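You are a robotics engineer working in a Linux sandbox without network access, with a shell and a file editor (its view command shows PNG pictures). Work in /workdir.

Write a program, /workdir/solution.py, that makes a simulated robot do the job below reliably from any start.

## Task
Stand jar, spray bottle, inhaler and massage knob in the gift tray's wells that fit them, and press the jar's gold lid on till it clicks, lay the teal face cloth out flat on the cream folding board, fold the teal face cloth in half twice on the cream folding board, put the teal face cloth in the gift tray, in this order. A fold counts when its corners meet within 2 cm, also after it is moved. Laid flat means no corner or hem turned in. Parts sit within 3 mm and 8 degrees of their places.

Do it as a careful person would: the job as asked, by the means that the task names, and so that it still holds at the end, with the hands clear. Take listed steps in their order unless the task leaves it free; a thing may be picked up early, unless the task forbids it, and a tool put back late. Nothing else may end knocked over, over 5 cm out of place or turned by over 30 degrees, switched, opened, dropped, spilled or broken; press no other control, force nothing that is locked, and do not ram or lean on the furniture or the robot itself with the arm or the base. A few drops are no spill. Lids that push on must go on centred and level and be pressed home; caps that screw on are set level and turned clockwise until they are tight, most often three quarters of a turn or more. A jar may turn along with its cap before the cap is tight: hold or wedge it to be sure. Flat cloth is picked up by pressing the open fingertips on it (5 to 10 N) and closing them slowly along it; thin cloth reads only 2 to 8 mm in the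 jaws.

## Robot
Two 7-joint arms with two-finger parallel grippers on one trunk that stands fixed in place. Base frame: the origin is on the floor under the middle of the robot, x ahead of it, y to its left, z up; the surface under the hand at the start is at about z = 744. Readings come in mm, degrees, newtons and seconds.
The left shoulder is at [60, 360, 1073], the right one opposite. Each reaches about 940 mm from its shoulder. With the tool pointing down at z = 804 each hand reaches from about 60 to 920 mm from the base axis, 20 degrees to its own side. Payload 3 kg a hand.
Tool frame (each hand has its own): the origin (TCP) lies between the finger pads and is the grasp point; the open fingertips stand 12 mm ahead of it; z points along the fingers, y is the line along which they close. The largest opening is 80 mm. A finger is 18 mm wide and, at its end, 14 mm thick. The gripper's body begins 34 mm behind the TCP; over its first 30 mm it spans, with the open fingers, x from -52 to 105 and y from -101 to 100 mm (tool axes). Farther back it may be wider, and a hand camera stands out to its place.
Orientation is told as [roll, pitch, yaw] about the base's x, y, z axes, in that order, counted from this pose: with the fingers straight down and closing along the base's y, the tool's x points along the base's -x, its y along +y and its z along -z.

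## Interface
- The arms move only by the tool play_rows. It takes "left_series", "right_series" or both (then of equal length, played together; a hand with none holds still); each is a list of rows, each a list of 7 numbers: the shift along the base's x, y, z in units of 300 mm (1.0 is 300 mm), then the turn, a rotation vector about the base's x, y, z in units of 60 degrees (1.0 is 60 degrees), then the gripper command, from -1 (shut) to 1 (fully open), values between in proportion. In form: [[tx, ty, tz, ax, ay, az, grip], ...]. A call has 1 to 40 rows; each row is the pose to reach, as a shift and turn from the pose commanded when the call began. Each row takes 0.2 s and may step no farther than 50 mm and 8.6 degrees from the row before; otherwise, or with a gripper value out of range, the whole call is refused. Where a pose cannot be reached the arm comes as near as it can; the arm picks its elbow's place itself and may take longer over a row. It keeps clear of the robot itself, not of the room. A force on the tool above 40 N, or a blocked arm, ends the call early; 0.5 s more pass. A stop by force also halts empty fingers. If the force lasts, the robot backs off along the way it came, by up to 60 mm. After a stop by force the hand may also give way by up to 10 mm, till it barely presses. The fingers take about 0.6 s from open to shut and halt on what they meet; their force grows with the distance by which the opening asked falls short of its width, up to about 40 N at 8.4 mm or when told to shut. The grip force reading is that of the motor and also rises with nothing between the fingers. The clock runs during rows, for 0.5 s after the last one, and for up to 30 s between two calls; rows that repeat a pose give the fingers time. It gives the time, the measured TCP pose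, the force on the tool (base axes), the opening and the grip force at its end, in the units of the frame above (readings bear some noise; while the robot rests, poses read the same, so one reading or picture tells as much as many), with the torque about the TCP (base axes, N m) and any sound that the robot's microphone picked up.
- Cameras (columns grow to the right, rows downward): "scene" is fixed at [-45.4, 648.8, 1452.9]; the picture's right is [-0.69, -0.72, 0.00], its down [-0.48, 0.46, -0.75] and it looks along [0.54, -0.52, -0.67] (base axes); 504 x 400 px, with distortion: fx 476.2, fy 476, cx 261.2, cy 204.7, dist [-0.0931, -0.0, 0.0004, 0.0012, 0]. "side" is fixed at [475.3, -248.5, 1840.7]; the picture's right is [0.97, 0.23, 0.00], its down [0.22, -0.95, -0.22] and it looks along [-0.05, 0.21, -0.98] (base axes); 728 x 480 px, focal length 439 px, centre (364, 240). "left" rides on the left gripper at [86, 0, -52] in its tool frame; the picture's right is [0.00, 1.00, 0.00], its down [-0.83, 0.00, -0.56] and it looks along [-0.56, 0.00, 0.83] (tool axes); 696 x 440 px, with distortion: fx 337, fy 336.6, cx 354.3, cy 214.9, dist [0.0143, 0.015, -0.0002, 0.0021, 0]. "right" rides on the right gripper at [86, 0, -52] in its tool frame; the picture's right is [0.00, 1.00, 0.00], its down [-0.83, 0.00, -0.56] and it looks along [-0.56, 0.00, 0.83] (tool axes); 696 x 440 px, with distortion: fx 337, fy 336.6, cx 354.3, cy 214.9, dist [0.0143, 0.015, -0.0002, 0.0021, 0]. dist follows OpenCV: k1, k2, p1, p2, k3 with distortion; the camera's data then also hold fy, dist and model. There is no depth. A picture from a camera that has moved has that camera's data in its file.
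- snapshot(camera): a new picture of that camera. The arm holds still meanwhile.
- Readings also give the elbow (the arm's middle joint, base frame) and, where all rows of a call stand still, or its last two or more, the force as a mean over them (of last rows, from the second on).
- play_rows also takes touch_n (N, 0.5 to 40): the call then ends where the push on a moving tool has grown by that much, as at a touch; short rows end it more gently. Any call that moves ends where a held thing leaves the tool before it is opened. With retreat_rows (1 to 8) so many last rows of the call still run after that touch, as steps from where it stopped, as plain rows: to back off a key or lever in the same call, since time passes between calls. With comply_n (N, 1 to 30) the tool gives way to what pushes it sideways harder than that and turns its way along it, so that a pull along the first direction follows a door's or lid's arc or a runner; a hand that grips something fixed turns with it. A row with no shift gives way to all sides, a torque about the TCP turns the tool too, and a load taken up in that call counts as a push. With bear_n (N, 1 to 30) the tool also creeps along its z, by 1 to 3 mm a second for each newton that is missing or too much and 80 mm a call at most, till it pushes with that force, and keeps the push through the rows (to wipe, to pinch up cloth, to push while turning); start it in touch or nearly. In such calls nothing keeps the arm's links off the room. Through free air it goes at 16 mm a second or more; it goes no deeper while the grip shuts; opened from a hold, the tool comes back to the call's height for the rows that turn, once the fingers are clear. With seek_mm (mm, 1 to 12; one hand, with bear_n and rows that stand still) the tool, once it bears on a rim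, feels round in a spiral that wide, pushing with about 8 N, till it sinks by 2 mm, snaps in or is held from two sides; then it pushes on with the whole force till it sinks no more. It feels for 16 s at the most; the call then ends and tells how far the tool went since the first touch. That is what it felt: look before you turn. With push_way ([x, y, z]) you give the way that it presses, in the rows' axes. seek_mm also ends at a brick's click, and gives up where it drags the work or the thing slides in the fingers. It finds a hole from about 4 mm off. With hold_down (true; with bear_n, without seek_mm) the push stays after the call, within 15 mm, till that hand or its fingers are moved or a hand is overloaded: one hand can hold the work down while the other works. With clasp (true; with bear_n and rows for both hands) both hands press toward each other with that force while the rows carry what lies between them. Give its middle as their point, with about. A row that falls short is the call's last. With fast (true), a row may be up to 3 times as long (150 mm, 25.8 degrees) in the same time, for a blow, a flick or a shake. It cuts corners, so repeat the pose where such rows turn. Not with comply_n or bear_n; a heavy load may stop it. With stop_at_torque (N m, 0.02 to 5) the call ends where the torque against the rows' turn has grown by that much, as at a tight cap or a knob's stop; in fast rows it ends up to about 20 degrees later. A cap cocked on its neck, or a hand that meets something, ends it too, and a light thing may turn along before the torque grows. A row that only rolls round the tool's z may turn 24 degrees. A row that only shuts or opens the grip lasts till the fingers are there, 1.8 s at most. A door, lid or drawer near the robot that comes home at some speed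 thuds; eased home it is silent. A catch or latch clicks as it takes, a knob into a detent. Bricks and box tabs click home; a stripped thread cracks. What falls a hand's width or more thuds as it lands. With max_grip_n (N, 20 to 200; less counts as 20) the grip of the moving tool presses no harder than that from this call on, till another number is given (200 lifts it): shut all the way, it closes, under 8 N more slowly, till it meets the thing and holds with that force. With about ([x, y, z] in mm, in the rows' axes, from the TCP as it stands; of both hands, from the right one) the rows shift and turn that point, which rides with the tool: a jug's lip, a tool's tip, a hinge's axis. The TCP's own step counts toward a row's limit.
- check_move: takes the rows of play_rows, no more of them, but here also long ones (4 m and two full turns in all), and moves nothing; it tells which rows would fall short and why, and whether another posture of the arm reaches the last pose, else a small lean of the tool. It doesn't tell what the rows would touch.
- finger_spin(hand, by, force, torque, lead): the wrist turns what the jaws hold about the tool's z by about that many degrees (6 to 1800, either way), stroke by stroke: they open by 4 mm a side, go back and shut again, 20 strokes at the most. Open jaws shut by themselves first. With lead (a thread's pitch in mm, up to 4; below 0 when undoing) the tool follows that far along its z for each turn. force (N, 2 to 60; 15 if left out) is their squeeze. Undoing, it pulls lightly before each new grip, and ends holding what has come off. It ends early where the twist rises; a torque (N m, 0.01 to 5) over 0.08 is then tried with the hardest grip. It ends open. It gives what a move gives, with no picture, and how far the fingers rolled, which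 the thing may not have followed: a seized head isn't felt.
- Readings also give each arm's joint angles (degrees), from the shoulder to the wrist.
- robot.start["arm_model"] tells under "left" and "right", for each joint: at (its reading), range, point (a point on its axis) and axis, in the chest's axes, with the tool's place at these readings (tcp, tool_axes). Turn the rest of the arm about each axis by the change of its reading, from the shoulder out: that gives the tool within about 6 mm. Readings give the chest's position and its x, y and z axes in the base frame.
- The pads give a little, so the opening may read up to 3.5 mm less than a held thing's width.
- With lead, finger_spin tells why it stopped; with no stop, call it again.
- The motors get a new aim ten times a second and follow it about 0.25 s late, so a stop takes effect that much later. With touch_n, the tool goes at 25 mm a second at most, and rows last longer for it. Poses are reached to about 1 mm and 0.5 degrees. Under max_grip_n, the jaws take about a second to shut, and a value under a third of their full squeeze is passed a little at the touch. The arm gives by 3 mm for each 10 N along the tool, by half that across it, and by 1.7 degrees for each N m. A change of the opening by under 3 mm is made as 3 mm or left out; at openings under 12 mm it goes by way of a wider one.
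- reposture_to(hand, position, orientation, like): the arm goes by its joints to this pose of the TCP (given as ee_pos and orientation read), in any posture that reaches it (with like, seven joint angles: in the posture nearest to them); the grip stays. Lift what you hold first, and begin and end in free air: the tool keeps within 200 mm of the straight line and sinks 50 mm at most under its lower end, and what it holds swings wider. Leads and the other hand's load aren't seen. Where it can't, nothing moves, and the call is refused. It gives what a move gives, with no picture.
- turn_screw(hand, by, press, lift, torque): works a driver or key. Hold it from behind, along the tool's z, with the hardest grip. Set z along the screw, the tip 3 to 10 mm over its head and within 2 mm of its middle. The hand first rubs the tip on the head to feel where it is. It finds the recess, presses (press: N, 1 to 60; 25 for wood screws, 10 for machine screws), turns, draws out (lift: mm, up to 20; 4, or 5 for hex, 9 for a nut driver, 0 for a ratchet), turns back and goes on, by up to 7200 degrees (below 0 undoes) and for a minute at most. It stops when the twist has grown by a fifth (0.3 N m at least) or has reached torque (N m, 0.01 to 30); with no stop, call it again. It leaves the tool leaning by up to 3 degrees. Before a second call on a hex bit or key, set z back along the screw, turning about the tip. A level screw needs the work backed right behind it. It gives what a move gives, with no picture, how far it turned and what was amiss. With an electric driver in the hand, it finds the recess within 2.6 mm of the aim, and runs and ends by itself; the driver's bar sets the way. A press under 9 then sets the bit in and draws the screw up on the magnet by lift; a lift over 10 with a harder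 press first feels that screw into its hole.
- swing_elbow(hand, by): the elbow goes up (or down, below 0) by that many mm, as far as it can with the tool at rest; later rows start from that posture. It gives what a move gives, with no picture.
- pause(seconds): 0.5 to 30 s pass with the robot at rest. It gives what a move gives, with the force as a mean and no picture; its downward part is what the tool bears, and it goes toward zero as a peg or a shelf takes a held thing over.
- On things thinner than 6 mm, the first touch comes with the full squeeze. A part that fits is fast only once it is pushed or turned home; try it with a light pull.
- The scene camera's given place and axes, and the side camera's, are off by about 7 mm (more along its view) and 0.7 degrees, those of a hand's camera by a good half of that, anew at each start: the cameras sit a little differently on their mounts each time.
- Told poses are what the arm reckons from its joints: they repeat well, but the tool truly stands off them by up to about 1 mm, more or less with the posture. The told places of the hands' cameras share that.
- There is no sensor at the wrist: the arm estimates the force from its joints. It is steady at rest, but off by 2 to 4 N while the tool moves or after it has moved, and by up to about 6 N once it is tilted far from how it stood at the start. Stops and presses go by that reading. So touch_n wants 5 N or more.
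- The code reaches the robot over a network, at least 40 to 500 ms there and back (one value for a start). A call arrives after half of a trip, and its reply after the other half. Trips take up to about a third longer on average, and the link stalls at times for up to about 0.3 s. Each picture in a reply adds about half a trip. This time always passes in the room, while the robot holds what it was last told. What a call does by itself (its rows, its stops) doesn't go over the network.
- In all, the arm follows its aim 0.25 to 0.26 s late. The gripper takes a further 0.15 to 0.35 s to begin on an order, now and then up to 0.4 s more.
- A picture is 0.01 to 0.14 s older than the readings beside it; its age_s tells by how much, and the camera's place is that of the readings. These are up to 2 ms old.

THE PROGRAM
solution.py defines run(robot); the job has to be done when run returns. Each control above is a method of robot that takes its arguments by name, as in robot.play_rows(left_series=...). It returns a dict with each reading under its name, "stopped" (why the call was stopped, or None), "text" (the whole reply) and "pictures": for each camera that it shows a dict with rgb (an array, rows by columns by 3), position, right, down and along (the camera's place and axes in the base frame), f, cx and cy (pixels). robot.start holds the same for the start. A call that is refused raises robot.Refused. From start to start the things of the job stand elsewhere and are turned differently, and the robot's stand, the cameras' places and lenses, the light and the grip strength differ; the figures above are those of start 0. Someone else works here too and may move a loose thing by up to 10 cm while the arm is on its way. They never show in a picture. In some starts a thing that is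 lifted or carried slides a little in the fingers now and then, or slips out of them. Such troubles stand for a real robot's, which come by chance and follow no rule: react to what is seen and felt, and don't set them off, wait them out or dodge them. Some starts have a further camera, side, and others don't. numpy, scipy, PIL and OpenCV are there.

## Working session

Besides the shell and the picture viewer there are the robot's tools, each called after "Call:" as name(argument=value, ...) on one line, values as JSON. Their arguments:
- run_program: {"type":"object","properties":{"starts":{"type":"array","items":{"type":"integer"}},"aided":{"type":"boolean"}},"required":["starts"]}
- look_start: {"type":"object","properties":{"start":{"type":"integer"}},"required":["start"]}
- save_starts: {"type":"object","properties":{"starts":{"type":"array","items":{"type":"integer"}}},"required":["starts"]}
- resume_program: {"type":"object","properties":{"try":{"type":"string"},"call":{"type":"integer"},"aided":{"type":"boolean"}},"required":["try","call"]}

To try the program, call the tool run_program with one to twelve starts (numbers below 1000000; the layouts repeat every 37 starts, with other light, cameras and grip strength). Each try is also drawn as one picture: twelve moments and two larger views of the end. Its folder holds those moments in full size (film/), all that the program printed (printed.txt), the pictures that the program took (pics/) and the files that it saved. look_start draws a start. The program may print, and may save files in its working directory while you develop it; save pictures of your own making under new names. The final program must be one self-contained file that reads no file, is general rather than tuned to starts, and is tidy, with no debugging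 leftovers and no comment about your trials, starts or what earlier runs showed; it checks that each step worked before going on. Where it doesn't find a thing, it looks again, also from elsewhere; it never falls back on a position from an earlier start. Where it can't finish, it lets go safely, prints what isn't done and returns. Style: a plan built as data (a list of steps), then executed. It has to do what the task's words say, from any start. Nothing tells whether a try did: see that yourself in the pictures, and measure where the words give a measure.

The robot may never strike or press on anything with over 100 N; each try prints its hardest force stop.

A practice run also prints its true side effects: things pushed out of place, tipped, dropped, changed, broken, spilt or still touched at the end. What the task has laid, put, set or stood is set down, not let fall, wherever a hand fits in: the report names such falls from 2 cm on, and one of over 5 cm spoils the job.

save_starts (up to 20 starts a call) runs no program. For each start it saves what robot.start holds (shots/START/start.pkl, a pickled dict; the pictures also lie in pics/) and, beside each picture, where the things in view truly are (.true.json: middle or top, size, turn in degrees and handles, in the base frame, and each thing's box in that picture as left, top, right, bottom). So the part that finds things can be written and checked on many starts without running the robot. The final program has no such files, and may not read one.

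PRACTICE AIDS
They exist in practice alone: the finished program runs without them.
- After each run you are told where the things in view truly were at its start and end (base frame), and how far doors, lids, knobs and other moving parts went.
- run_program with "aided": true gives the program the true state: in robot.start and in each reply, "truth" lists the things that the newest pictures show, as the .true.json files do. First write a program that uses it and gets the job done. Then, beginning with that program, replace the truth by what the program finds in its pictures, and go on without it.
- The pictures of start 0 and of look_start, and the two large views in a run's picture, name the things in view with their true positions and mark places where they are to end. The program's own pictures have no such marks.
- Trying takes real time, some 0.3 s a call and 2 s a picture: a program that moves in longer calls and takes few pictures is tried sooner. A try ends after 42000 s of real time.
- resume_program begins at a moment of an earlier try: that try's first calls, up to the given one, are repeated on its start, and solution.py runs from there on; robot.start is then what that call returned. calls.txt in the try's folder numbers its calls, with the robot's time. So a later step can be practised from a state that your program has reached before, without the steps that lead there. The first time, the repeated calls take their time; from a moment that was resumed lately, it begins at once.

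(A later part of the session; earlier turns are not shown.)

```bash
cd /workdir && cat tools/build.sh; cat src/10_head.py src/20_view.py
```

```text
#!/bin/bash
# build.sh final | build.sh [extra files]
cd /workdir
if [ "$1" = final ]; then cat src/*.py | grep -v '#DBG$' > solution.py; else cat src/*.py dev/debug.py "$@" > solution.py; fi
python3 -c "import ast;ast.parse(open('/workdir/solution.py').read())" && python3 -c "
import sys;sys.path.insert(0,'/workdir');import solution" && wc -l solution.py
python3 -m pyflakes solution.py 2>/dev/null | head
"""Pack a gift tray: four things into their wells, the lid onto the jar, and a face cloth
that is spread on the folding board, folded twice and laid into the tray's compartment.

Lengths are in mm, angles in degrees, all in the robot's base frame.
"""
import contextlib
import functools
import itertools
import math
from collections import namedtuple

import cv2
import numpy as np
from scipy import ndimage
from scipy.optimize import least_squares
from scipy.spatial import cKDTree
from scipy.spatial.transform import Rotation

HANDS = ("left", "right")
OTHER = {"left": "right", "right": "left"}
SIDE = {"left": 1, "right": -1}
UP = np.array([0.0, 0.0, 1.0])

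# Measures of the workplace, from the board's middle.
TABLE_Z = 740.0
BOARD_Z = 744.0
BOARD_HALF = 183.0
EDGE_BLOOM = 1.7                            # the bright board looks this much wider
TABLE_LOW, TABLE_HIGH = np.array([-220.0, -475.0]), np.array([220.0, 505.0])
WALL_X = 228.0
KEEP_OUT = (((-170, 605), (230, 1100), 1010), ((-450, 530), (-210, 1100), 830),
            ((15, -1000), (230, -495), 1010), ((-230, -1000), (15, -530), 830))

# Measures of the tray, in its own frame: x along the row of wells, y toward that row.
TRAY_HALF = np.array([103.0, 134.0])
TRAY_WALL = 4.0
TRAY_FLOOR_Z, INSERT_Z, RIM_Z = 744.0, 760.2, 770.0
INSERT_FROM = 65.0
COMPARTMENT, COMPARTMENT_HALF = np.array([0.0, -33.0]), np.array([98.0, 97.0])
WELLS = {"jar": (-69.8, 98.2, 22.5), "spray bottle": (-16.9, 98.2, 15.8),
         "inhaler": (28.1, 98.2, 9.2), "massage knob": (72.1, 98.2, 12.7)}

# Measures of the robot; those of a hand are in its tool frame.
SHOULDER = {"left": np.array([60.0, 360.0, 1073.0]), "right": np.array([60.0, -360.0, 1073.0])}
UPPER_ARM, FOREARM, WRIST_OFFSET, WRIST_BACK = 326.6, 392.8, 88.0, 207.0
CAMERA_SPOT = np.array([86.0, 0.0, -52.0])
CAMERA_TILT = 34.0
PAD_SPOT = np.array([0.3, 44.8, 1.4])       # the middle of what the camera sees of an open finger's pad
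FINGERTIP = 12.0

Pose = namedtuple("Pose", "p R")            # a place and axes (columns)


class Trouble(Exception):
    """A step cannot be completed."""


# ---------------------------------------------------------------- geometry

def first(option):
    return option[0]


def unit(v):
    v = np.asarray(v, float)
    return v / max(np.linalg.norm(v), 1e-9)


def dist(a, b):
    return float(np.linalg.norm(np.subtract(a, b)))


def at_height(xy, z):
    xy = np.asarray(xy, float)[..., :2]
    return np.concatenate([xy, np.full(xy.shape[:-1] + (1,), float(z))], -1)


def heading(v):
    return math.degrees(math.atan2(v[1], v[0]))


def direction(angle):
    return np.array([math.cos(math.radians(angle)), math.sin(math.radians(angle))])


def across(v):
    return np.array([-v[1], v[0]])


def spin(angle):
    return np.column_stack([direction(angle), direction(angle + 90)])


def wrap(angle, period=360.0):
    return (angle + period / 2) % period - period / 2


def ring(n):
    a = np.arange(n) * 2 * math.pi / n
    return np.column_stack([np.cos(a), np.sin(a)])


def disc(radius):
    return cv2.getStructuringElement(cv2.MORPH_ELLIPSE, (2 * int(radius) + 1,) * 2)


def turn(axis, angle):
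    return Rotation.from_rotvec(unit(axis) * math.radians(angle)).as_matrix()


def tool(yaw=0.0, pitch=0.0, roll=0.0):
    """The tool's axes for an orientation; a negative pitch points the fingers ahead."""
    return Rotation.from_euler("xyz", [roll, pitch, yaw], degrees=True).as_matrix() * [-1, 1, -1]


def angles_of(R):
    """Yaw, pitch and roll of the tool's axes."""
    return Rotation.from_matrix(R * [-1, 1, -1]).as_euler("xyz", degrees=True)[::-1]


def shifted(pose, by):
    return Pose(pose.p + by, pose.R)


def between(a, b, share):
    return Pose(a.p + (b.p - a.p) * share, tool(*(angles_of(a.R) * (1 - share) + angles_of(b.R) * share)))


def turn_between(a, b):
    """The turn from one pose to another, by a way that does not lead through the yaw of 180."""
    return max(math.degrees(Rotation.from_matrix(b.R @ a.R.T).magnitude()), *np.abs(angles_of(b.R) - angles_of(a.R)))


def relative(frame, pose):
    return Pose((pose.p - frame.p) @ frame.R, frame.R.T @ pose.R)


def absolute(frame, pose):
    return Pose(frame.p + frame.R @ pose.p, frame.R @ pose.R)


def upright(p):
    return Pose(np.asarray(p, float), np.eye(3))


# ---------------------------------------------------------------- pictures

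def colour_of(rgb):
    """Per pixel the logarithms of red to green, of blue to green and of the brightness."""
    r, g, b = np.moveaxis(np.log(rgb.astype(np.float32) + 8), -1, 0)
    return np.stack([r - g, b - g, (r + g + b) / 3], -1)


def likeness(colour, tint, spread):
    """1 where a colour has this tint, falling to 0 away from it."""
    return np.exp(-0.5 * (((colour[..., :2] - np.float32(tint)) / np.float32(spread)) ** 2).sum(-1))


class View:
    """A picture of a hand's camera. Once that is calibrated, colours are told against the board's cream."""

    def __init__(self, picture, hand_pose, opening):
        self.rgb = np.ascontiguousarray(picture["rgb"], np.uint8)
        self.colour = cv2.GaussianBlur(colour_of(self.rgb), (0, 0), 0.7)
        self.hand = hand_pose
        u, _, vt = np.linalg.svd(np.array([picture[k] for k in ("right", "down", "along")], float).T)
        self.told = Pose(np.array(picture["position"], float), u @ vt)
        self.place, self.axes = self.told
        self.lens = np.array([[picture["f"], 0, picture["cx"]],
                              [0, picture.get("fy", picture["f"]), picture["cy"]], [0, 0, 1.0]])
        self.distortion = np.array(picture.get("dist", [0] * 5), float)
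        self.opening = opening
        self.hide_fingers(6.0)

    def correct(self, offset, mount):
        """Correct the told camera by an offset in the base frame and a shift and turn in its own axes."""
        self.place = self.told.p - offset + self.told.R @ mount[:3]
        self.axes = self.told.R @ Rotation.from_rotvec(np.radians(mount[3:])).as_matrix()

    def tool_point(self, point):
        return self.hand.p + point @ self.hand.R.T

    def project(self, points):
        points = np.asarray(points, float)
        c = (points.reshape(-1, 3) - self.place) @ self.axes
        x, y = np.clip(c[:, :2] / np.maximum(c[:, 2:], 0.01), -1.6, 1.6).T
        k1, k2, p1, p2, k3 = self.distortion
        r2 = x * x + y * y
        gain = 1 + r2 * (k1 + r2 * (k2 + r2 * k3))
        u = x * gain + 2 * p1 * x * y + p2 * (r2 + 2 * x * x)
        v = y * gain + p1 * (r2 + 2 * y * y) + 2 * p2 * x * y
        pixels = np.column_stack([u, v]) * np.diag(self.lens)[:2] + self.lens[:2, 2]
        return pixels.reshape(points.shape[:-1] + (2,))

    def rays(self, pixels):
        flat = cv2.undistortPoints(np.asarray(pixels, float).reshape(-1, 1, 2), self.lens, self.distortion)
        return np.column_stack([flat.reshape(-1, 2), np.ones(len(flat))]) @ self.axes.T

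    def on_plane(self, pixels, z):
        """Where the rays through these pixels meet the height z."""
        rays = self.rays(pixels)
        return self.place[:2] + rays[:, :2] * ((z - self.place[2]) / np.minimum(rays[:, 2:], -1e-3))

    def slopes(self):
        """Per pixel the gradients of the colour, scaled to about 1 at a clear edge."""
        colour = self.colour * np.float32([1.5, 1.5, 1])
        gradients = np.dstack([ndimage.gaussian_filter(colour, (1.2, 1.2, 0), order=order) for order in ((0, 1, 0), (1, 0, 0))])
        return gradients / np.sqrt((gradients ** 2).sum(-1, keepdims=True) + 0.02 ** 2)

    def grain(self):
        """Per pixel the direction across the edge, as a vector at twice its angle."""
        u, v = self.slopes[..., :3], self.slopes[..., 3:]
        return np.dstack([(u * u - v * v).sum(-1), 2 * (u * v).sum(-1)])

    def pixel_size(self, point):
        return dist(point, self.place) / self.lens[0, 0]

    def sample(self, points, image=None):
        """The colours at a 2-D array of points, and where these are in plain sight."""
        pixels = self.project(points).astype(np.float32)
        u, v = pixels[..., 0], pixels[..., 1]
        values = cv2.remap(self.colour if image is None else image, u, v, cv2.INTER_LINEAR)
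        hidden = cv2.remap(self.hidden, u, v, cv2.INTER_NEAREST, borderMode=cv2.BORDER_CONSTANT, borderValue=1)
        return values, hidden == 0

    @contextlib.contextmanager
    def without(self, stances):
        """Meanwhile the picture does not count where these things cover it."""
        before = self.hidden.copy()
        for thing, stance in stances.items():
            thing.shadow(self, stance, self.hidden)
        yield
        self.hidden = before

    def hide_fingers(self, margin):
        self.hidden = np.ones(self.rgb.shape[:2], np.uint8)
        self.hidden[2:-2, 2:-2] = 0
        sections = ((-margin, FINGERTIP + margin), (14 + margin, FINGERTIP + margin), (-margin, -30), (32, -30))
        for side in (-1, 1):
            corners = np.array([[x, side * (self.opening / 2 + y), z] for x in (-9 - margin, 9 + margin) for y, z in sections])
            hull = cv2.convexHull(np.round(self.project(self.tool_point(corners))).astype(np.int32))
            cv2.fillConvexPoly(self.hidden, hull, 1)


class Plan:
    """A view redrawn from above at one height: rows run along x, columns along y."""

    def __init__(self, view, low, high, z, step=1.0):
        self.low, self.step = np.array(low, float), step
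        self.grid = np.stack(np.meshgrid(np.arange(low[0], high[0], step), np.arange(low[1], high[1], step),
                                         indexing="ij"), -1)
        self.colour, self.seen = view.sample(at_height(self.grid, z))

    def cell(self, xy):
        return (np.asarray(xy, float) - self.low) / self.step

    def place(self, cell):
        return self.low + np.asarray(cell, float) * self.step

    def read(self, image, xy):
        return ndimage.map_coordinates(image, np.moveaxis(self.cell(xy), -1, 0), order=1, mode="constant")


def find_edges(view, points, outward, reach, least):
    """From each point look along `outward` for the steepest fall in brightness.

    Returns the pixels of these edges and which of the points have a clear one.
    """
    offsets = np.linspace(-reach, reach, 49)
    values, seen = view.sample(points[:, None] + outward[:, None] * offsets[:, None], view.rgb.astype(np.float32))
    level = values.mean(-1)
    fall = -ndimage.gaussian_filter1d(level, 1.5, axis=1, order=1, mode="nearest")
    fall[~ndimage.minimum_filter1d(seen, 11, axis=1)] = 0
    best = np.clip(fall.argmax(1), 1, len(offsets) - 2)
    rows = np.arange(len(points))
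    before, peak, after = (fall[rows, best + k] for k in (-1, 0, 1))
    fine = np.clip(0.5 * (before - after) / np.minimum(before - 2 * peak + after, -1e-6), -1, 1)
    offset = (best + fine) * (offsets[1] - offsets[0]) - reach
    inner, outer = level[rows, np.maximum(best - 5, 0)], level[rows, np.minimum(best + 5, len(offsets) - 1)]
    clear = (before > 0) & (after > 0) & (inner - outer > least * inner) & (np.abs(offset) < 0.9 * reach)
    return view.project(points + outward * offset[:, None]), clear


# ---------------------------------------------------------------- the board and the cameras' mounts

def find_board(views):
    """The middle of the bright square, roughly, or None."""
    step, total = 3.0, 0.0
    half = round(BOARD_HALF / step)
    for view in views:
        plan = Plan(view, (100, -600), (1150, 950), BOARD_Z, step)
        clear = ndimage.minimum_filter(plan.seen, 7)
        sides = []
        for axis in (0, 1):
            rise = np.where(clear, ndimage.gaussian_filter1d(plan.colour[..., 2], 1.5, axis=axis, order=1), 0)
            line = ndimage.uniform_filter1d(rise.clip(-0.04, 0.04), 2 * half, axis=1 - axis) / 0.04
            sides += [np.roll(line, half, axis), -np.roll(line, -half, axis)]
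        total = np.maximum(total, np.array(sides))
    score = total.sum(0) + 2 * total.min(0)
    best = np.unravel_index(score.argmax(), score.shape)
    return plan.place(best) if score[best] > 2.0 else None


def board_edges(view, board, reach):
    """Pixels on the board's rim, and the outward direction (degrees from the board's x) of their side."""
    angles = np.repeat([0, 90, 180, 270], 30)
    normals = np.array([direction(board[2] + a) for a in angles])
    along = np.tile(np.linspace(-0.94, 0.94, 30), 4)[:, None] * (normals @ spin(-90))
    points = at_height(board[:2] + BOARD_HALF * (normals + along), BOARD_Z)
    pixels, clear = find_edges(view, points, at_height(normals, 0), reach, 0.08)
    clear &= (normals @ (view.place[:2] - board[:2])) < BOARD_HALF + 20      # no side face in sight
    return pixels[clear], angles[clear]


def find_pads(views):
    """The middles (pixels) of the open fingers' dark pads, which stay put from picture to picture, or None."""
    level = np.median([view.colour[..., 2] for view in views], 0).astype(np.float32)
    found = []
    for side in (-1, 1):
        u, v = np.round(views[0].project(views[0].tool_point(PAD_SPOT * (1, side, 1)))).astype(int)
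        left, top = max(u - 90, 0), v - 100
        window = level[top:v + 100, left:u + 90]
        smooth = cv2.blur(window, (25, 25))
        seed = np.unravel_index(smooth.argmin(), smooth.shape)
        dark = window < (smooth[seed] + np.percentile(window, 60)) / 2
        labels = ndimage.label(cv2.morphologyEx(dark.astype(np.uint8), cv2.MORPH_OPEN, disc(4)))[0]
        rows, columns = np.nonzero((labels == labels[seed]) & (labels > 0))
        if not 2500 < len(rows) < 9000:
            return None
        found.append([left + columns.mean(), top + rows.mean()])
    return np.array(found)


class Camera:
    """A hand camera's mount and colour cast, fitted to its pictures of the board and of its own fingers."""

    def __init__(self, views, middle):
        self.offset = np.median([view.told.p - view.tool_point(CAMERA_SPOT) for view in views], 0)
        pads = find_pads(views)
        expected = np.array([0, 0, 0, 0, 0, 0, *middle, 0, EDGE_BLOOM])
        doubt = np.array([3, 3, 6, 0.35, 0.35, 0.35, 20, 20, 0.5, 0.4])

        def misfit(values, edges):
            parts = [(values - expected) / doubt]
            for view, (pixels, angles) in zip(views, edges):
                view.correct(self.offset, values[:6])
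                if len(pixels):
                    a = np.radians(values[8] + angles)
                    x, y = (view.on_plane(pixels, BOARD_Z) - values[6:8]).T
                    parts.append(x * np.cos(a) + y * np.sin(a) - BOARD_HALF - values[9])
                if pads is not None:
                    parts.append((view.project(view.tool_point(PAD_SPOT * [[1, -1, 1], [1, 1, 1]])) - pads).ravel() / 1.5)
            return np.concatenate(parts)

        values = expected
        for reach in (20.0, 8.0):
            edges = [board_edges(view, values[6:9], reach) for view in views]
            values = least_squares(misfit, values, args=(edges,), loss="soft_l1", f_scale=reach / 8, max_nfev=20).x
            left_over = np.abs(misfit(values, edges))
        self.mount, self.board = values[:6], values[6:8]
        self.fits = pads is not None and len(left_over) > 100 and np.median(left_over) < 0.8
        samples = [view.sample(at_height(self.board + 110 * ring(24), BOARD_Z)[None]) for view in views]
        self.cream = np.median(np.vstack([values[seen] for values, seen in samples]), 0)

    def adopt(self, view):
        view.correct(self.offset, self.mount)
        view.colour -= self.cream
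        view.hide_fingers(2.5)
        return view


# ---------------------------------------------------------------- the tray

WOOD = (0.19, -0.26), (0.07, 0.09)      # a tint and its spread
TEAL = (-0.96, 0.08), (0.36, 0.22)


class Tray(namedtuple("Tray", "middle yaw")):
    def point(self, xy):
        return self.middle + np.asarray(xy, float)[..., :2] @ spin(self.yaw).T

    def local(self, xy):
        return (np.asarray(xy, float)[..., :2] - self.middle) @ spin(self.yaw)

    def covers(self, xy, margin=0.0):
        return bool((np.abs(self.local(xy)) < TRAY_HALF + margin).all())

    def well(self, name):
        return at_height(self.point(WELLS[name]), TRAY_FLOOR_Z)


def sight_tray(view, low, high):
    """The tray, roughly, by its brown compartment and rim around the pale insert, or None."""
    step = 4.0
    plan = Plan(view, low - 60, high + 60, INSERT_Z, step)
    on_table = ((plan.grid > low - 10) & (plan.grid < high + 10)).all(-1)
    brown = (likeness(plan.colour, *WOOD) > 0.2) & on_table & plan.seen
    if brown.sum() < 300:
        return None
    pale = (likeness(plan.colour, (0, 0), (0.06, 0.06)) > 0.3) & (plan.colour[..., 2] > np.median(plan.colour[brown, 2]) + 0.25)
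    rows, columns = (slice(max(c.min() - 40, 0), c.max() + 40) for c in np.nonzero(brown))
    bare = plan.seen & (likeness(plan.colour, *TEAL) < 0.3)
    maps = [((2.0 * m - 1) * bare)[rows, columns].astype(np.float32) for m in (brown, pale)]
    offsets = np.stack(np.meshgrid(*[np.arange(-48, 49) * step] * 2, indexing="ij"), -1)
    best = (1.0, None)
    for yaw in np.arange(-180, 180, 4.0):
        x, y = np.moveaxis(offsets @ spin(yaw), -1, 0)
        beyond = np.maximum(np.abs(x) - TRAY_HALF[0], np.abs(y) - TRAY_HALF[1])
        solid = np.all([np.hypot(x - u, y - v) > radius for u, v, radius in WELLS.values()], 0)
        insert = (y > INSERT_FROM) & (beyond < -5) & solid
        rim = (y > INSERT_FROM) & (beyond >= -5) & (beyond < 1)
        compartment, around = (y < INSERT_FROM - 4) & (beyond < 0), (beyond > 4) & (beyond < 24)
        patterns = (0.5 * (compartment / compartment.sum() - around / around.sum() + rim / rim.sum()),
                    0.7 * insert / insert.sum())
        score = sum(cv2.filter2D(m, -1, p.astype(np.float32), borderType=cv2.BORDER_CONSTANT) for m, p in zip(maps, patterns))
        if score.max() > best[0]:
            cell = np.unravel_index(score.argmax(), score.shape)
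            best = score.max(), Tray(plan.place(np.add(cell, (rows.start, columns.start))), yaw)
    return best[1]


def fit_wells(view, tray, names):
    """Fit the tray to the rims of these empty wells, the first of them above all. None if that one isn't seen."""
    wells = np.repeat([WELLS[name] for name in names], 36, 0)
    outward = np.tile(ring(36), (len(names), 1))
    weight = np.where(np.arange(len(wells)) < 36, 1.0, 0.5)
    for reach in (9.0, 5.0, 3.0):
        rims = at_height(tray.point(wells) + outward * wells[:, 2:], INSERT_Z)
        pixels, clear = find_edges(view, rims, at_height(-outward, 0), reach, 0.1)
        if clear.sum() < 12:
            return None
        rims, start = view.on_plane(pixels, INSERT_Z), tray

        def moved(change):
            turned = Tray(start.middle, start.yaw + change[2])
            return Tray(start.middle + change[:2] + start.point(wells[0]) - turned.point(wells[0]), turned.yaw)

        def gaps(change):
            return np.linalg.norm(rims - moved(change).point(wells), axis=1) - wells[:, 2]

        change = least_squares(lambda c: np.append((gaps(c) * weight)[clear], c[2] * 0.3), np.zeros(3),
                               loss="cauchy", f_scale=reach / 6, max_nfev=15).x
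        tray, hits = moved(change), clear & (np.abs(gaps(change)) < 0.4 + view.pixel_size(tray.well(names[0])))
    return tray if hits[:36].sum() >= 18 else None
```

```bash
cd /workdir && cat src/40_arms.py src/50_room.py
```

```text
# ---------------------------------------------------------------- the arms

FELL_SHORT = "the arm fell short"


def box_points(x, y, z, step=12.0):
    """Points on the surface of a box."""
    grid = np.stack(np.meshgrid(*[np.linspace(a, b, math.ceil((b - a) / step) + 1) for a, b in (x, y, z)], indexing="ij"), -1)
    inner = np.zeros(grid.shape[:3], bool)
    inner[1:-1, 1:-1, 1:-1] = True
    return grid[~inner]


HAND_BODY = np.vstack([box_points((-20, 20), (-101, 101), (-74, -34), 14), box_points((-52, -28), (-16, 16), (-90, -43)),
                       box_points((68, 108), (-16, 16), (-76, -36), 14), box_points((20, 68), (-6, 6), (-80, -62)),
                       box_points((-22, 22), (-101, 101), (-100, -99), 25),
                       *(at_height(52 * ring(12), z) for z in (-110, -150, -200))])


@functools.lru_cache(maxsize=32)
def hand_points(opening):
    """Points on the hand, in its tool frame."""
    finger = np.array([[x, opening / 2 + share * thickness, z] for x in (-9.5, 0, 9.5) for share in (0, 0.5, 1)
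                       for z, thickness in ((FINGERTIP, 14), (4, 14), (-6, 16), (-16, 20), (-26, 25))])
    return np.vstack([finger, finger * (1, -1, 1), HAND_BODY])


def bearing(hand, xy):
    return heading(np.asarray(xy)[:2] - SHOULDER[hand][:2])


def stretch(hand, pose):
    """How far the wrist lies from the shoulder."""
    arm = pose.p - WRIST_BACK * pose.R[:, 2] - SHOULDER[hand]
    along = arm @ pose.R[:, 2]
    return math.hypot(along, np.linalg.norm(arm - along * pose.R[:, 2]) - WRIST_OFFSET)


def wrist_bend(hand, pose):
    """How far the tool points below the line of the forearm, with the elbow up, and how far aside."""
    ahead = direction(bearing(hand, pose.p))
    lean = math.atan2(pose.R[:2, 2] @ ahead, -pose.R[2, 2])
    out = dist(pose.p[:2], SHOULDER[hand][:2]) - WRIST_BACK * math.sin(lean) - WRIST_OFFSET * math.cos(lean)
    up = pose.p[2] - SHOULDER[hand][2] - WRIST_BACK * pose.R[2, 2] - WRIST_OFFSET * math.sin(lean)
    length = math.hypot(out, up)
    corner = math.acos(np.clip((FOREARM ** 2 + length ** 2 - UPPER_ARM ** 2) / (2 * FOREARM * length), -1, 1))
    return math.degrees(math.atan2(up, out) - corner - lean) + 78, math.degrees(math.asin(pose.R[:2, 2] @ across(ahead)))


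def reach_left(hand, pose):
    """How well the arm reaches this pose: above 0 it does."""
    length, (bend, aside) = stretch(hand, pose), wrist_bend(hand, pose)
    twist = (angles_of(pose.R)[0] - bearing(hand, pose.p)) * SIDE[hand]
    return min(710 - length, (length - 195) / 3, 115 - twist, twist + 190, 2 * (bend + max(28, abs(aside) - 12)), 2 * (170 - bend))


def hands_apart(poses, opening):
    """The gap between the two hands at these poses."""
    left, right = (poses[hand].p + hand_points(opening) @ poses[hand].R.T for hand in HANDS)
    return cKDTree(left).query(right)[0].min()


class Arms:
    """Moves and pictures of the robot, in absolute poses. Openings are in mm."""

    def __init__(self, robot):
        self.robot, self.reading = robot, robot.start
        self.opening = {hand: 80.0 for hand in HANDS}
        self.cameras = {}
        self.sounds = []

    def pose(self, hand):
        roll, pitch, yaw = self.reading[hand + "_orientation"]
        return Pose(np.array(self.reading[hand + "_ee_pos"], float), tool(yaw, pitch, roll))

    def width(self, hand):
        return self.reading[hand + "_width"]

    def dropped(self, hand):
        return self.width(hand) < 2 or "left the tool" in (self.reading.get("stopped") or "")

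    def twisted(self, hand):
        """Whether the shoulder or the wrist has turned over, so that its joints soon come to their ends."""
        joints = self.reading[hand + "_joint angles"]
        return abs(joints[0] + SIDE[hand] * bearing(hand, self.pose(hand).p)) > 100 or (joints[5] < 0 and abs(joints[4]) > 100)

    def reposture(self, hand, point, yaw):
        """Go to the point by the joints, ending with the elbow up and the fingers down."""
        out = bearing(hand, point)
        with contextlib.suppress(self.robot.Refused):
            self.reading = self.robot.reposture_to(hand=hand, position=point.tolist(), orientation=[0, 0, yaw],
                                                   like=[-SIDE[hand] * out, 10, 0, 115, 0, 55, SIDE[hand] * (yaw - out)])

    def raise_elbow(self, hand):
        with contextlib.suppress(self.robot.Refused):
            self.reading = self.robot.swing_elbow(hand=hand, by=60)

    def look(self, hand):
        view = View(self.robot.snapshot(camera=hand)["pictures"][hand], self.pose(hand), self.width(hand))
        return self.cameras[hand].adopt(view) if hand in self.cameras else view

    def rows(self, hand, track):
        start = self.pose(hand)
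        return [[*((pose.p - start.p) / 300).tolist(),
                 *(Rotation.from_matrix(pose.R @ start.R.T).as_rotvec(degrees=True) / 60).tolist(),
                 float(np.clip(opening / 40 - 1, -1, 1))] for pose, opening in track]

    def play(self, tracks, **options):
        """Play, for each hand, a list of (pose, opening). Returns why it was stopped, or None."""
        count = max(map(len, tracks.values()))
        tracks = {hand: track + track[-1:] * (count - len(track)) for hand, track in tracks.items()}
        done = 0
        while done < count:
            end = min(done + 40, count)
            for hand, track in tracks.items():
                end = next((i for i in range(done + 1, end) if turn_between(self.pose(hand), track[i][0]) > 160), end)
            self.reading = self.robot.play_rows(
                **{hand + "_series": self.rows(hand, track[done:end]) for hand, track in tracks.items()}, **options)
            self.opening.update({hand: track[end - 1][1] for hand, track in tracks.items()})
            self.sounds.append(self.reading.get("heard"))
            if self.reading["stopped"]:
                return self.reading["stopped"]
            for hand, track in tracks.items():
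                here, aim, ahead = self.pose(hand), track[end - 1][0], track[min(end, count - 1)][0]
                short = any(key.startswith(hand + " hand out of reach") for key in self.reading)
                if short and (dist(here.p, aim.p) > 3 or turn_between(here, aim) > 2):
                    return FELL_SHORT
                if end < count and (dist(here.p, ahead.p) > 49 or turn_between(here, ahead) > 8.5):
                    return FELL_SHORT
            done = end
        return None

    def move(self, paths, opening=None, step=42.0, ease=True, **options):
        """Move each hand through its list of poses, all hands in step. Returns why it was stopped, or None."""
        paths = {hand: [self.pose(hand), *path] for hand, path in paths.items()}
        count = max(map(len, paths.values()))
        paths = {hand: path + path[-1:] * (count - len(path)) for hand, path in paths.items()}
        lengths = np.max([[max(dist(a.p, b.p) / step, turn_between(a, b) / 7.0, 1e-4) for a, b in zip(path, path[1:])]
                          for path in paths.values()], 0)
        marks = np.concatenate([[0], lengths.cumsum()])
        halts = [0] + [i for i in range(1, count - 1) if ease and any(
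            unit(path[i].p - path[i - 1].p) @ unit(path[i + 1].p - path[i].p) < 0.5 for path in paths.values())] + [count - 1]
        times = []
        for a, b in zip(marks[halts], marks[halts[1:]]):
            paces = np.array([0.5, *[1.0] * max(math.ceil(b - a - 0.9), 0), 0.4]) if ease and b - a > 0.5 \
                else np.ones(math.ceil(b - a))
            times += list(a + (b - a) * paces.cumsum() / paces.sum())
        places = np.interp(times, marks, np.arange(count))
        legs = np.minimum(places.astype(int), count - 2)
        return self.play({hand: [(between(path[i], path[i + 1], place - i), self.opening[hand] if opening is None else opening)
                                 for i, place in zip(legs, places)] for hand, path in paths.items()}, **options)

    def go(self, hand, *path, **options):
        return self.move({hand: path}, **options)

    def grip(self, hand, opening):
        self.play({hand: [(self.pose(hand), opening)]})

    def press(self, hand, force, rows, **options):
        """Bear straight down with this force."""
        return self.play({hand: [(self.pose(hand), self.opening[hand])] * rows}, bear_n=force, push_way=[0, 0, -1], **options)


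# ---------------------------------------------------------------- what is where, and how to keep clear of it

Block = namedtuple("Block", "x y half_x half_y yaw rounding top soft", defaults=(False,))
Grasp = namedtuple("Grasp", "cost hand pose width opening")
Putting = namedtuple("Putting", "cost yaw")

LEANS = (0, 10, 18, 25, 32, 40, 46)
FALLEN_LEANS = (-58, -50, -35, -18, 0, 12, 22, 30, 38)
MOST_YAW = 172
YAWS = range(-170, 171, 10)
GRIP_SLACK = 16.0       # the jaws open this much wider than what they are to take
CLOTH_BITE = 40.0       # their usual opening for a pinch of cloth


def gaps(points, blocks):
    """For each point and block: the distance beside it, and the height above it."""
    x, y, half_x, half_y, yaw, rounding, top, _ = np.array(blocks, np.float32).T
    points = points.astype(np.float32)
    dx, dy = points[:, :1] - x, points[:, 1:2] - y
    c, s = np.cos(np.radians(yaw)), np.sin(np.radians(yaw))
    u, v = np.abs(dx * c + dy * s) - half_x, np.abs(dy * c - dx * s) - half_y
    return np.hypot(np.maximum(u, 0), np.maximum(v, 0)) + np.minimum(np.maximum(u, v), 0) - rounding, points[:, 2:] - top


def tip_depth(lean):
    """How far the fingertips of a leaning hand reach below its TCP."""
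    return FINGERTIP * math.cos(math.radians(lean)) + 9 * abs(math.sin(math.radians(lean)))


def yaws_along(angle):
    return [np.clip(wrap(angle + side), -MOST_YAW, MOST_YAW) for side in (0, 180)]


def lean_for(held):
    """The lean of the hand at which a held thing is upright."""
    return math.degrees(math.atan2(-held.R[0, 2], -held.R[2, 2]))


def by_its_ends(held):
    return abs(held.R[1, 2]) > 0.7


def holding_pose(held, yaw, base):
    """The hand that holds a thing upright with its foot at `base`."""
    R = tool(yaw, -lean_for(held))
    return Pose(base - R @ held.p, R)


def on_its_side(thing, held):
    """What counts as a held thing's foot and upright axes when it is to be laid down."""
    R = tool() if by_its_ends(held) else tool(0, -wrap(lean_for(held) - 90, 180))
    stance = absolute(Pose(np.zeros(3), R), held)
    return relative(Pose(np.zeros(3), R), upright(at_height(thing.middle(stance), thing.bottom(stance))))


class Room:
    """The places of the board, the tray, the things and the cloth, as last seen."""

    def __init__(self, board):
        self.board = board
        self.low, self.high = board + TABLE_LOW, board + TABLE_HIGH
        self.wall = board[0] + WALL_X
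        self.tray = None
        self.stances = {}
        self.cloth = []
        self.failures = []

    def floor_at(self, xy):
        """The height of the surface there, or None off the table."""
        xy = np.asarray(xy)[:2]
        if (xy < self.low - 12).any() or (xy > self.high + 12).any():
            return None
        if self.tray and self.tray.covers(xy):
            return INSERT_Z if self.tray.local(xy)[1] > INSERT_FROM else TRAY_FLOOR_Z
        return BOARD_Z if (np.abs(xy - self.board) < BOARD_HALF).all() else TABLE_Z

    def stands_level(self, thing, stance):
        return stands(stance) and len({self.floor_at(stance.p[:2] + offset) for offset in thing.profile[1, 0] * ring(8)}) == 1

    def blocks(self, without=()):
        found = [Block(*(self.low + self.high) / 2, *(self.high - self.low) / 2, 0, 0, TABLE_Z),
                 Block(*self.board, BOARD_HALF, BOARD_HALF, 0, 0, BOARD_Z)]
        for low, high, top in KEEP_OUT:
            found.append(Block(*(self.board + np.add(low, high) / 2), *np.subtract(high, low) / 2, 0, 0, top))
        if self.tray:
            (x, y), wall = TRAY_HALF, TRAY_WALL / 2
            parts = [((0, 0), (x, y), TRAY_FLOOR_Z), ((0, (y + INSERT_FROM) / 2), (x, (y - INSERT_FROM) / 2), INSERT_Z)]
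            for side in (-1, 1):
                parts += [((side * (x - wall), 0), (wall, y), RIM_Z), ((0, side * (y - wall)), (x, wall), RIM_Z)]
            found += [Block(*self.tray.point(middle), *half, self.tray.yaw, 0, top) for middle, half, top in parts]
        for thing, stance in self.stances.items():
            if thing not in without:
                found += thing.blocks(stance)
        return found + self.cloth

    def hard_blocks(self):
        return [block for block in self.blocks() if not block.soft]

    def crowding(self, hand, pose, opening, blocks):
        """What speaks against this pose of the hand; infinite where it is out of reach or touches something."""
        reach = reach_left(hand, pose)
        if reach < 0:
            return math.inf
        points = pose.p + hand_points(opening) @ pose.R.T
        wall = self.wall - points[:, 0].max()
        beside, above = gaps(points[points[:, 2] < pose.p[2] + 130], blocks)
        clear = np.maximum(beside, above).min(0)
        soft = np.array([block.soft for block in blocks])
        if wall < 4 or (clear[~soft] < 2.5).any():
            return math.inf
        return float((np.maximum(12 - clear[~soft], 0) ** 2).sum() + 4 * max(5 - clear[soft].min(initial=5), 0)
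                     + max(15 - wall, 0) ** 2 + 0.2 * max(20 - reach, 0) ** 2)

    def near(self, point, without=()):
        return [block for block in self.blocks(without) if gaps(point[None], [block])[0] < 220]

    def usual_holds(self, thing, stance):
        """Poses of the hand round a thing's upper end: (cost, pose, width, opening)."""
        axis, widths = stance.R[:, 2], (thing.grip_width, thing.grip_width + GRIP_SLACK)
        if tilt(stance) < 20:
            foot = stance.p - (np.clip(stance.p[0] + 27 - self.wall, 0, 6), 0, 0)
            for lean, yaw in itertools.product(LEANS, YAWS):
                yield 0.5 * lean, Pose(foot + (thing.grip_height - FINGERTIP + tip_depth(lean)) * axis, tool(yaw, -lean)), *widths
            return
        height = min(thing.grip_height, thing.height + 2)
        point = stance.p + (height if tilt(stance) < 120 else thing.height - height) * axis
        for lean, yaw in itertools.product(FALLEN_LEANS, yaws_along(heading(axis)) if tilt(stance) < 160 else YAWS):
            lowest = max(self.floor_at(point[:2] + 22 * direction(yaw + side)) or TABLE_Z for side in (-90, 90))
            yield 0.5 * abs(lean), Pose(at_height(point, max(point[2], lowest + 3 + tip_depth(lean))), tool(yaw, -lean)), *widths

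    def awkward_holds(self, thing, stance):
        """Other poses of the hand, for a thing in a tight place: anywhere along it, askew, or by its ends."""
        axis = stance.R[:, 2]
        if not 20 < tilt(stance) < 160:
            ways = [(0, thing.height - 4 if axis[2] > 0 else 4, yaw, 0) for yaw in YAWS]
        else:
            ways = [(abs(skew) + 40 * abs(share - 0.5), share * thing.height, yaw, skew) for share in (0.15, 0.33, 0.5, 0.67, 0.85)
                    for skew in (0, -22, 22) for yaw in yaws_along(heading(axis) + skew)]
        holds = [(cost, stance.p + height * axis, yaw, thing.width_at(height), abs(skew) / 2) for cost, height, yaw, skew in ways]
        if abs(axis[2]) < 0.25:
            holds += [(25, thing.middle(stance), yaw, thing.height, 0) for yaw in yaws_along(heading(axis) + 90)]
        for (cost, point, yaw, width, extra), lean, high, slack in itertools.product(holds, FALLEN_LEANS, (0, 1), (GRIP_SLACK, 7)):
            if width + extra + 6 < 80:
                pose = Pose(point + high * (tip_depth(lean) - 4) * UP, tool(yaw, -lean))
                yield 30 + cost + 0.5 * abs(lean) + 10 * high - 2 * (slack - GRIP_SLACK), pose, width, min(width + extra + slack, 80)

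    def misgiving(self, hand, pose):
        """What speaks against a pose like those that have failed."""
        return sum(80 for other in self.failures if other.hand == hand and dist(other.pose.p, pose.p) < 10 and turn_between(other.pose, pose) < 22)

    def pushing(self, thing):
        """The best way to shove a thing by one of its ends: (cost, hand, pose behind it, last pose), or None."""
        stance, found = self.stances[thing], []
        middle, hull = thing.middle(stance), thing.hull(stance)
        blocks, others = self.near(middle), self.near(middle, (thing,))
        goal = self.tray.point(COMPARTMENT) if self.tray.covers(middle) else self.board
        for way, share in itertools.product(ring(12), (-0.3, 0.3)):
            point = (middle + share * thing.height * stance.R[:, 2])[:2]
            behind = ((point - hull[:, :2]) @ way)[np.abs((point - hull[:, :2]) @ across(way)) < 20].max(initial=0) + 22
            floors = [self.floor_at(point + along * way) for along in (-behind, 0, 35, 130)]
            if None in floors:
                continue
            for hand, lean, yaw in itertools.product(HANDS, (0, 22, 42), range(-90, 91, 30)):
                start = Pose(at_height(point - behind * way, max(floors[:3]) + tip_depth(lean) + 5), tool(yaw, -lean))
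                end = shifted(start, at_height((behind + 35) * way, 0))
                cost = 150 * (1 - way @ unit(goal - point)) + 0.5 * lean + self.misgiving(hand, start) + self.crowding(hand, start, 0, blocks)
                if cost < math.inf:
                    cost += max(self.crowding(hand, between(start, end, part), 0, others) for part in (0.5, 1))
                    found.append((cost, hand, start, end))
        return min((push for push in found if push[0] < math.inf), key=first, default=None)

    def grasps(self, hand, thing, stance, without=(), awkward=False):
        """The best way to hold the thing for each slant that it may have between the fingers."""
        blocks, best = self.near(stance.p, (thing, *without)), {}
        for cost, pose, width, opening in (self.awkward_holds if awkward else self.usual_holds)(thing, stance):
            slant = round(lean_for(relative(pose, stance)) / 3)
            cost += 0.05 * abs(angles_of(pose.R)[0] - bearing(hand, stance.p))
            cost += self.misgiving(hand, pose)
            least = best[slant].cost if slant in best else math.inf
            if cost < least and (cost := cost + self.crowding(hand, pose, round(opening), blocks)) < least:
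                best[slant] = Grasp(cost, hand, pose, width, opening)
        return list(best.values())

    def putting(self, hand, held, base, opening, without=()):
        """The best way to stand a held thing at `base`; its cost is infinite if there is none."""
        blocks = self.near(base, without)
        if by_its_ends(held) or not -80 < lean_for(held) < 50:
            return Putting(math.inf, 0)
        return min(Putting(self.crowding(hand, holding_pose(held, yaw, base), round(opening), blocks)
                           + 0.05 * abs(yaw - bearing(hand, base)), yaw) for yaw in YAWS)

    def transfers(self, thing, stance, goal, without=(), laying=False, awkward=False):
        """The ways for one hand to stand, or lay, the thing at `goal`: (cost, taking, putting), the best first."""
        found = []
        for hand in HANDS:
            for take in self.grasps(hand, thing, stance, awkward=awkward):
                held = relative(take.pose, stance)
                rest = on_its_side(thing, held) if laying else held
                put = self.putting(hand, rest, goal, take.opening, (thing, *without))
                if put.cost < math.inf:
                    found.append((take.cost + put.cost + 0.5 * abs(lean_for(rest)), take, put))
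        return sorted(found, key=first)

    def reaching(self, hand, point, yaw):
        """The hand at this point, leaning, swung round and raised no more than it has to be: (cost, pose)."""
        axis = at_height(across(direction(bearing(hand, point))), 0)
        blocks = self.hard_blocks()
        for rise, swing in itertools.product((0, 14), (0, 20, -20)):
            poses = [(lean, Pose(point + rise * UP, turn(axis, -lean) @ tool(yaw + swing))) for lean in (0, 8, 16, 22, 27, 35, -12, -25)]
            cost, pose = min(((self.crowding(hand, pose, CLOTH_BITE, blocks) + abs(lean), pose) for lean, pose in poses), key=first)
            if cost < math.inf:
                break
        return cost + abs(swing) + 2 * rise, pose

    def pinching(self, hand, pinch, bite):
        """The ways to set the open fingertips on the cloth, one on each side of its edge: (cost, yaw, pose)."""
        middle = pinch.edge + bite.depth * pinch.inward
        floor = self.floor_at(middle) or TABLE_Z
        blocks, found = self.near(at_height(middle, floor)), []
        for side, lean in itertools.product((90, -90), (0, 12, -12, 22, -22, 32, -32)):
            yaw = wrap(heading(pinch.inward) + side)
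            R = turn(at_height(across(pinch.inward), 0), -bite.roll) @ tool(yaw, -lean)
            pose = Pose(at_height(middle, floor + tip_depth(lean) + 2 + (bite.opening / 2 + 7) * math.sin(math.radians(bite.roll))), R)
            found.append((self.crowding(hand, shifted(pose, 10 * UP), bite.opening, blocks) + 2 * abs(lean), yaw, pose))
        return sorted((option for option in found if option[0] < math.inf), key=first)

    def free_spots(self, thing):
        """Places on the board with room for a hand, those that both hands reach best first."""
        spots = [at_height(self.board + offset, BOARD_Z) for offset in itertools.product((-130, -40, 50), (-120, 0, 120))]
        spots = [s for s in spots if all(dist(s[:2], stance.p[:2]) > 80 for t, stance in self.stances.items() if t is not thing)]
        return sorted(spots, key=lambda s: max(dist(s, SHOULDER[hand]) for hand in HANDS))

    def path(self, hand, start, goal, opening, load=None, without=(), margin=14.0):
        """Poses from `start` to `goal`: up, across as low as things allow, and down. `load` is points in the tool frame."""
        count = max(math.ceil(dist(start.p[:2], goal.p[:2]) / 15), math.ceil(turn_between(start, goal) / 5), 1)
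        shape = hand_points(opening) if load is None else np.vstack([hand_points(opening), load])
        blocks, poses = self.blocks(without), []
        for k in range(count + 1):
            pose = between(start, goal, k / count)
            if 0 < k < count:
                pose = shifted(pose, -max(stretch(hand, pose) - 703, 0) * at_height(direction(bearing(hand, pose.p)), 0))
                pose = shifted(pose, (-max((pose.p + shape @ pose.R.T)[:, 0].max() - self.wall + 10, 0), 0, 0))
            beside, above = gaps(pose.p + shape @ pose.R.T, blocks)
            poses.append(shifted(pose, max(margin - above[beside < margin + 4].min(initial=margin), 0) * UP))
        heights = ndimage.maximum_filter1d([pose.p[2] for pose in poses], 5)
        steps = np.arange(count + 1)
        heights = (heights - 12.0 * np.abs(steps[:, None] - steps)).max(1)
        poses = [Pose(at_height(pose.p, z), pose.R) for pose, z in zip(poses, heights)]
        path = [start]
        for pose in poses + [goal]:
            if dist(pose.p, path[-1].p) > 0.5 or turn_between(pose, path[-1]) > 0.2:
                path.append(pose)
        return path[1:] or [goal]

    def viewpoint(self, hand, target, height, yaw=0.0, aslant=0.0):
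        """A pose from which the hand's camera, that high above it, sees the target well, from straight above or aslant."""
        options = []
        for pitch, aside, swing in itertools.product((22, 12, 2, -8, -18), (0, 8, 16), (0, 0.5, 1)):
            toward, slant = yaw + swing * (bearing(hand, target) - yaw), CAMERA_TILT - pitch - 7 + aside
            R = tool(toward, pitch)
            camera = at_height(target[:2] - height * math.tan(math.radians(slant)) * direction(toward), target[2] + height)
            pose = Pose(camera - R @ CAMERA_SPOT, R)
            if reach_left(hand, pose) > 5 and (pose.p + hand_points(80) @ R.T)[:, 0].max() < self.wall - 20:
                options.append((abs(slant - aslant) + 2 * aside + 0.2 * abs(toward - yaw), pose))
        return min(options, key=first, default=(0, None))[1]
```

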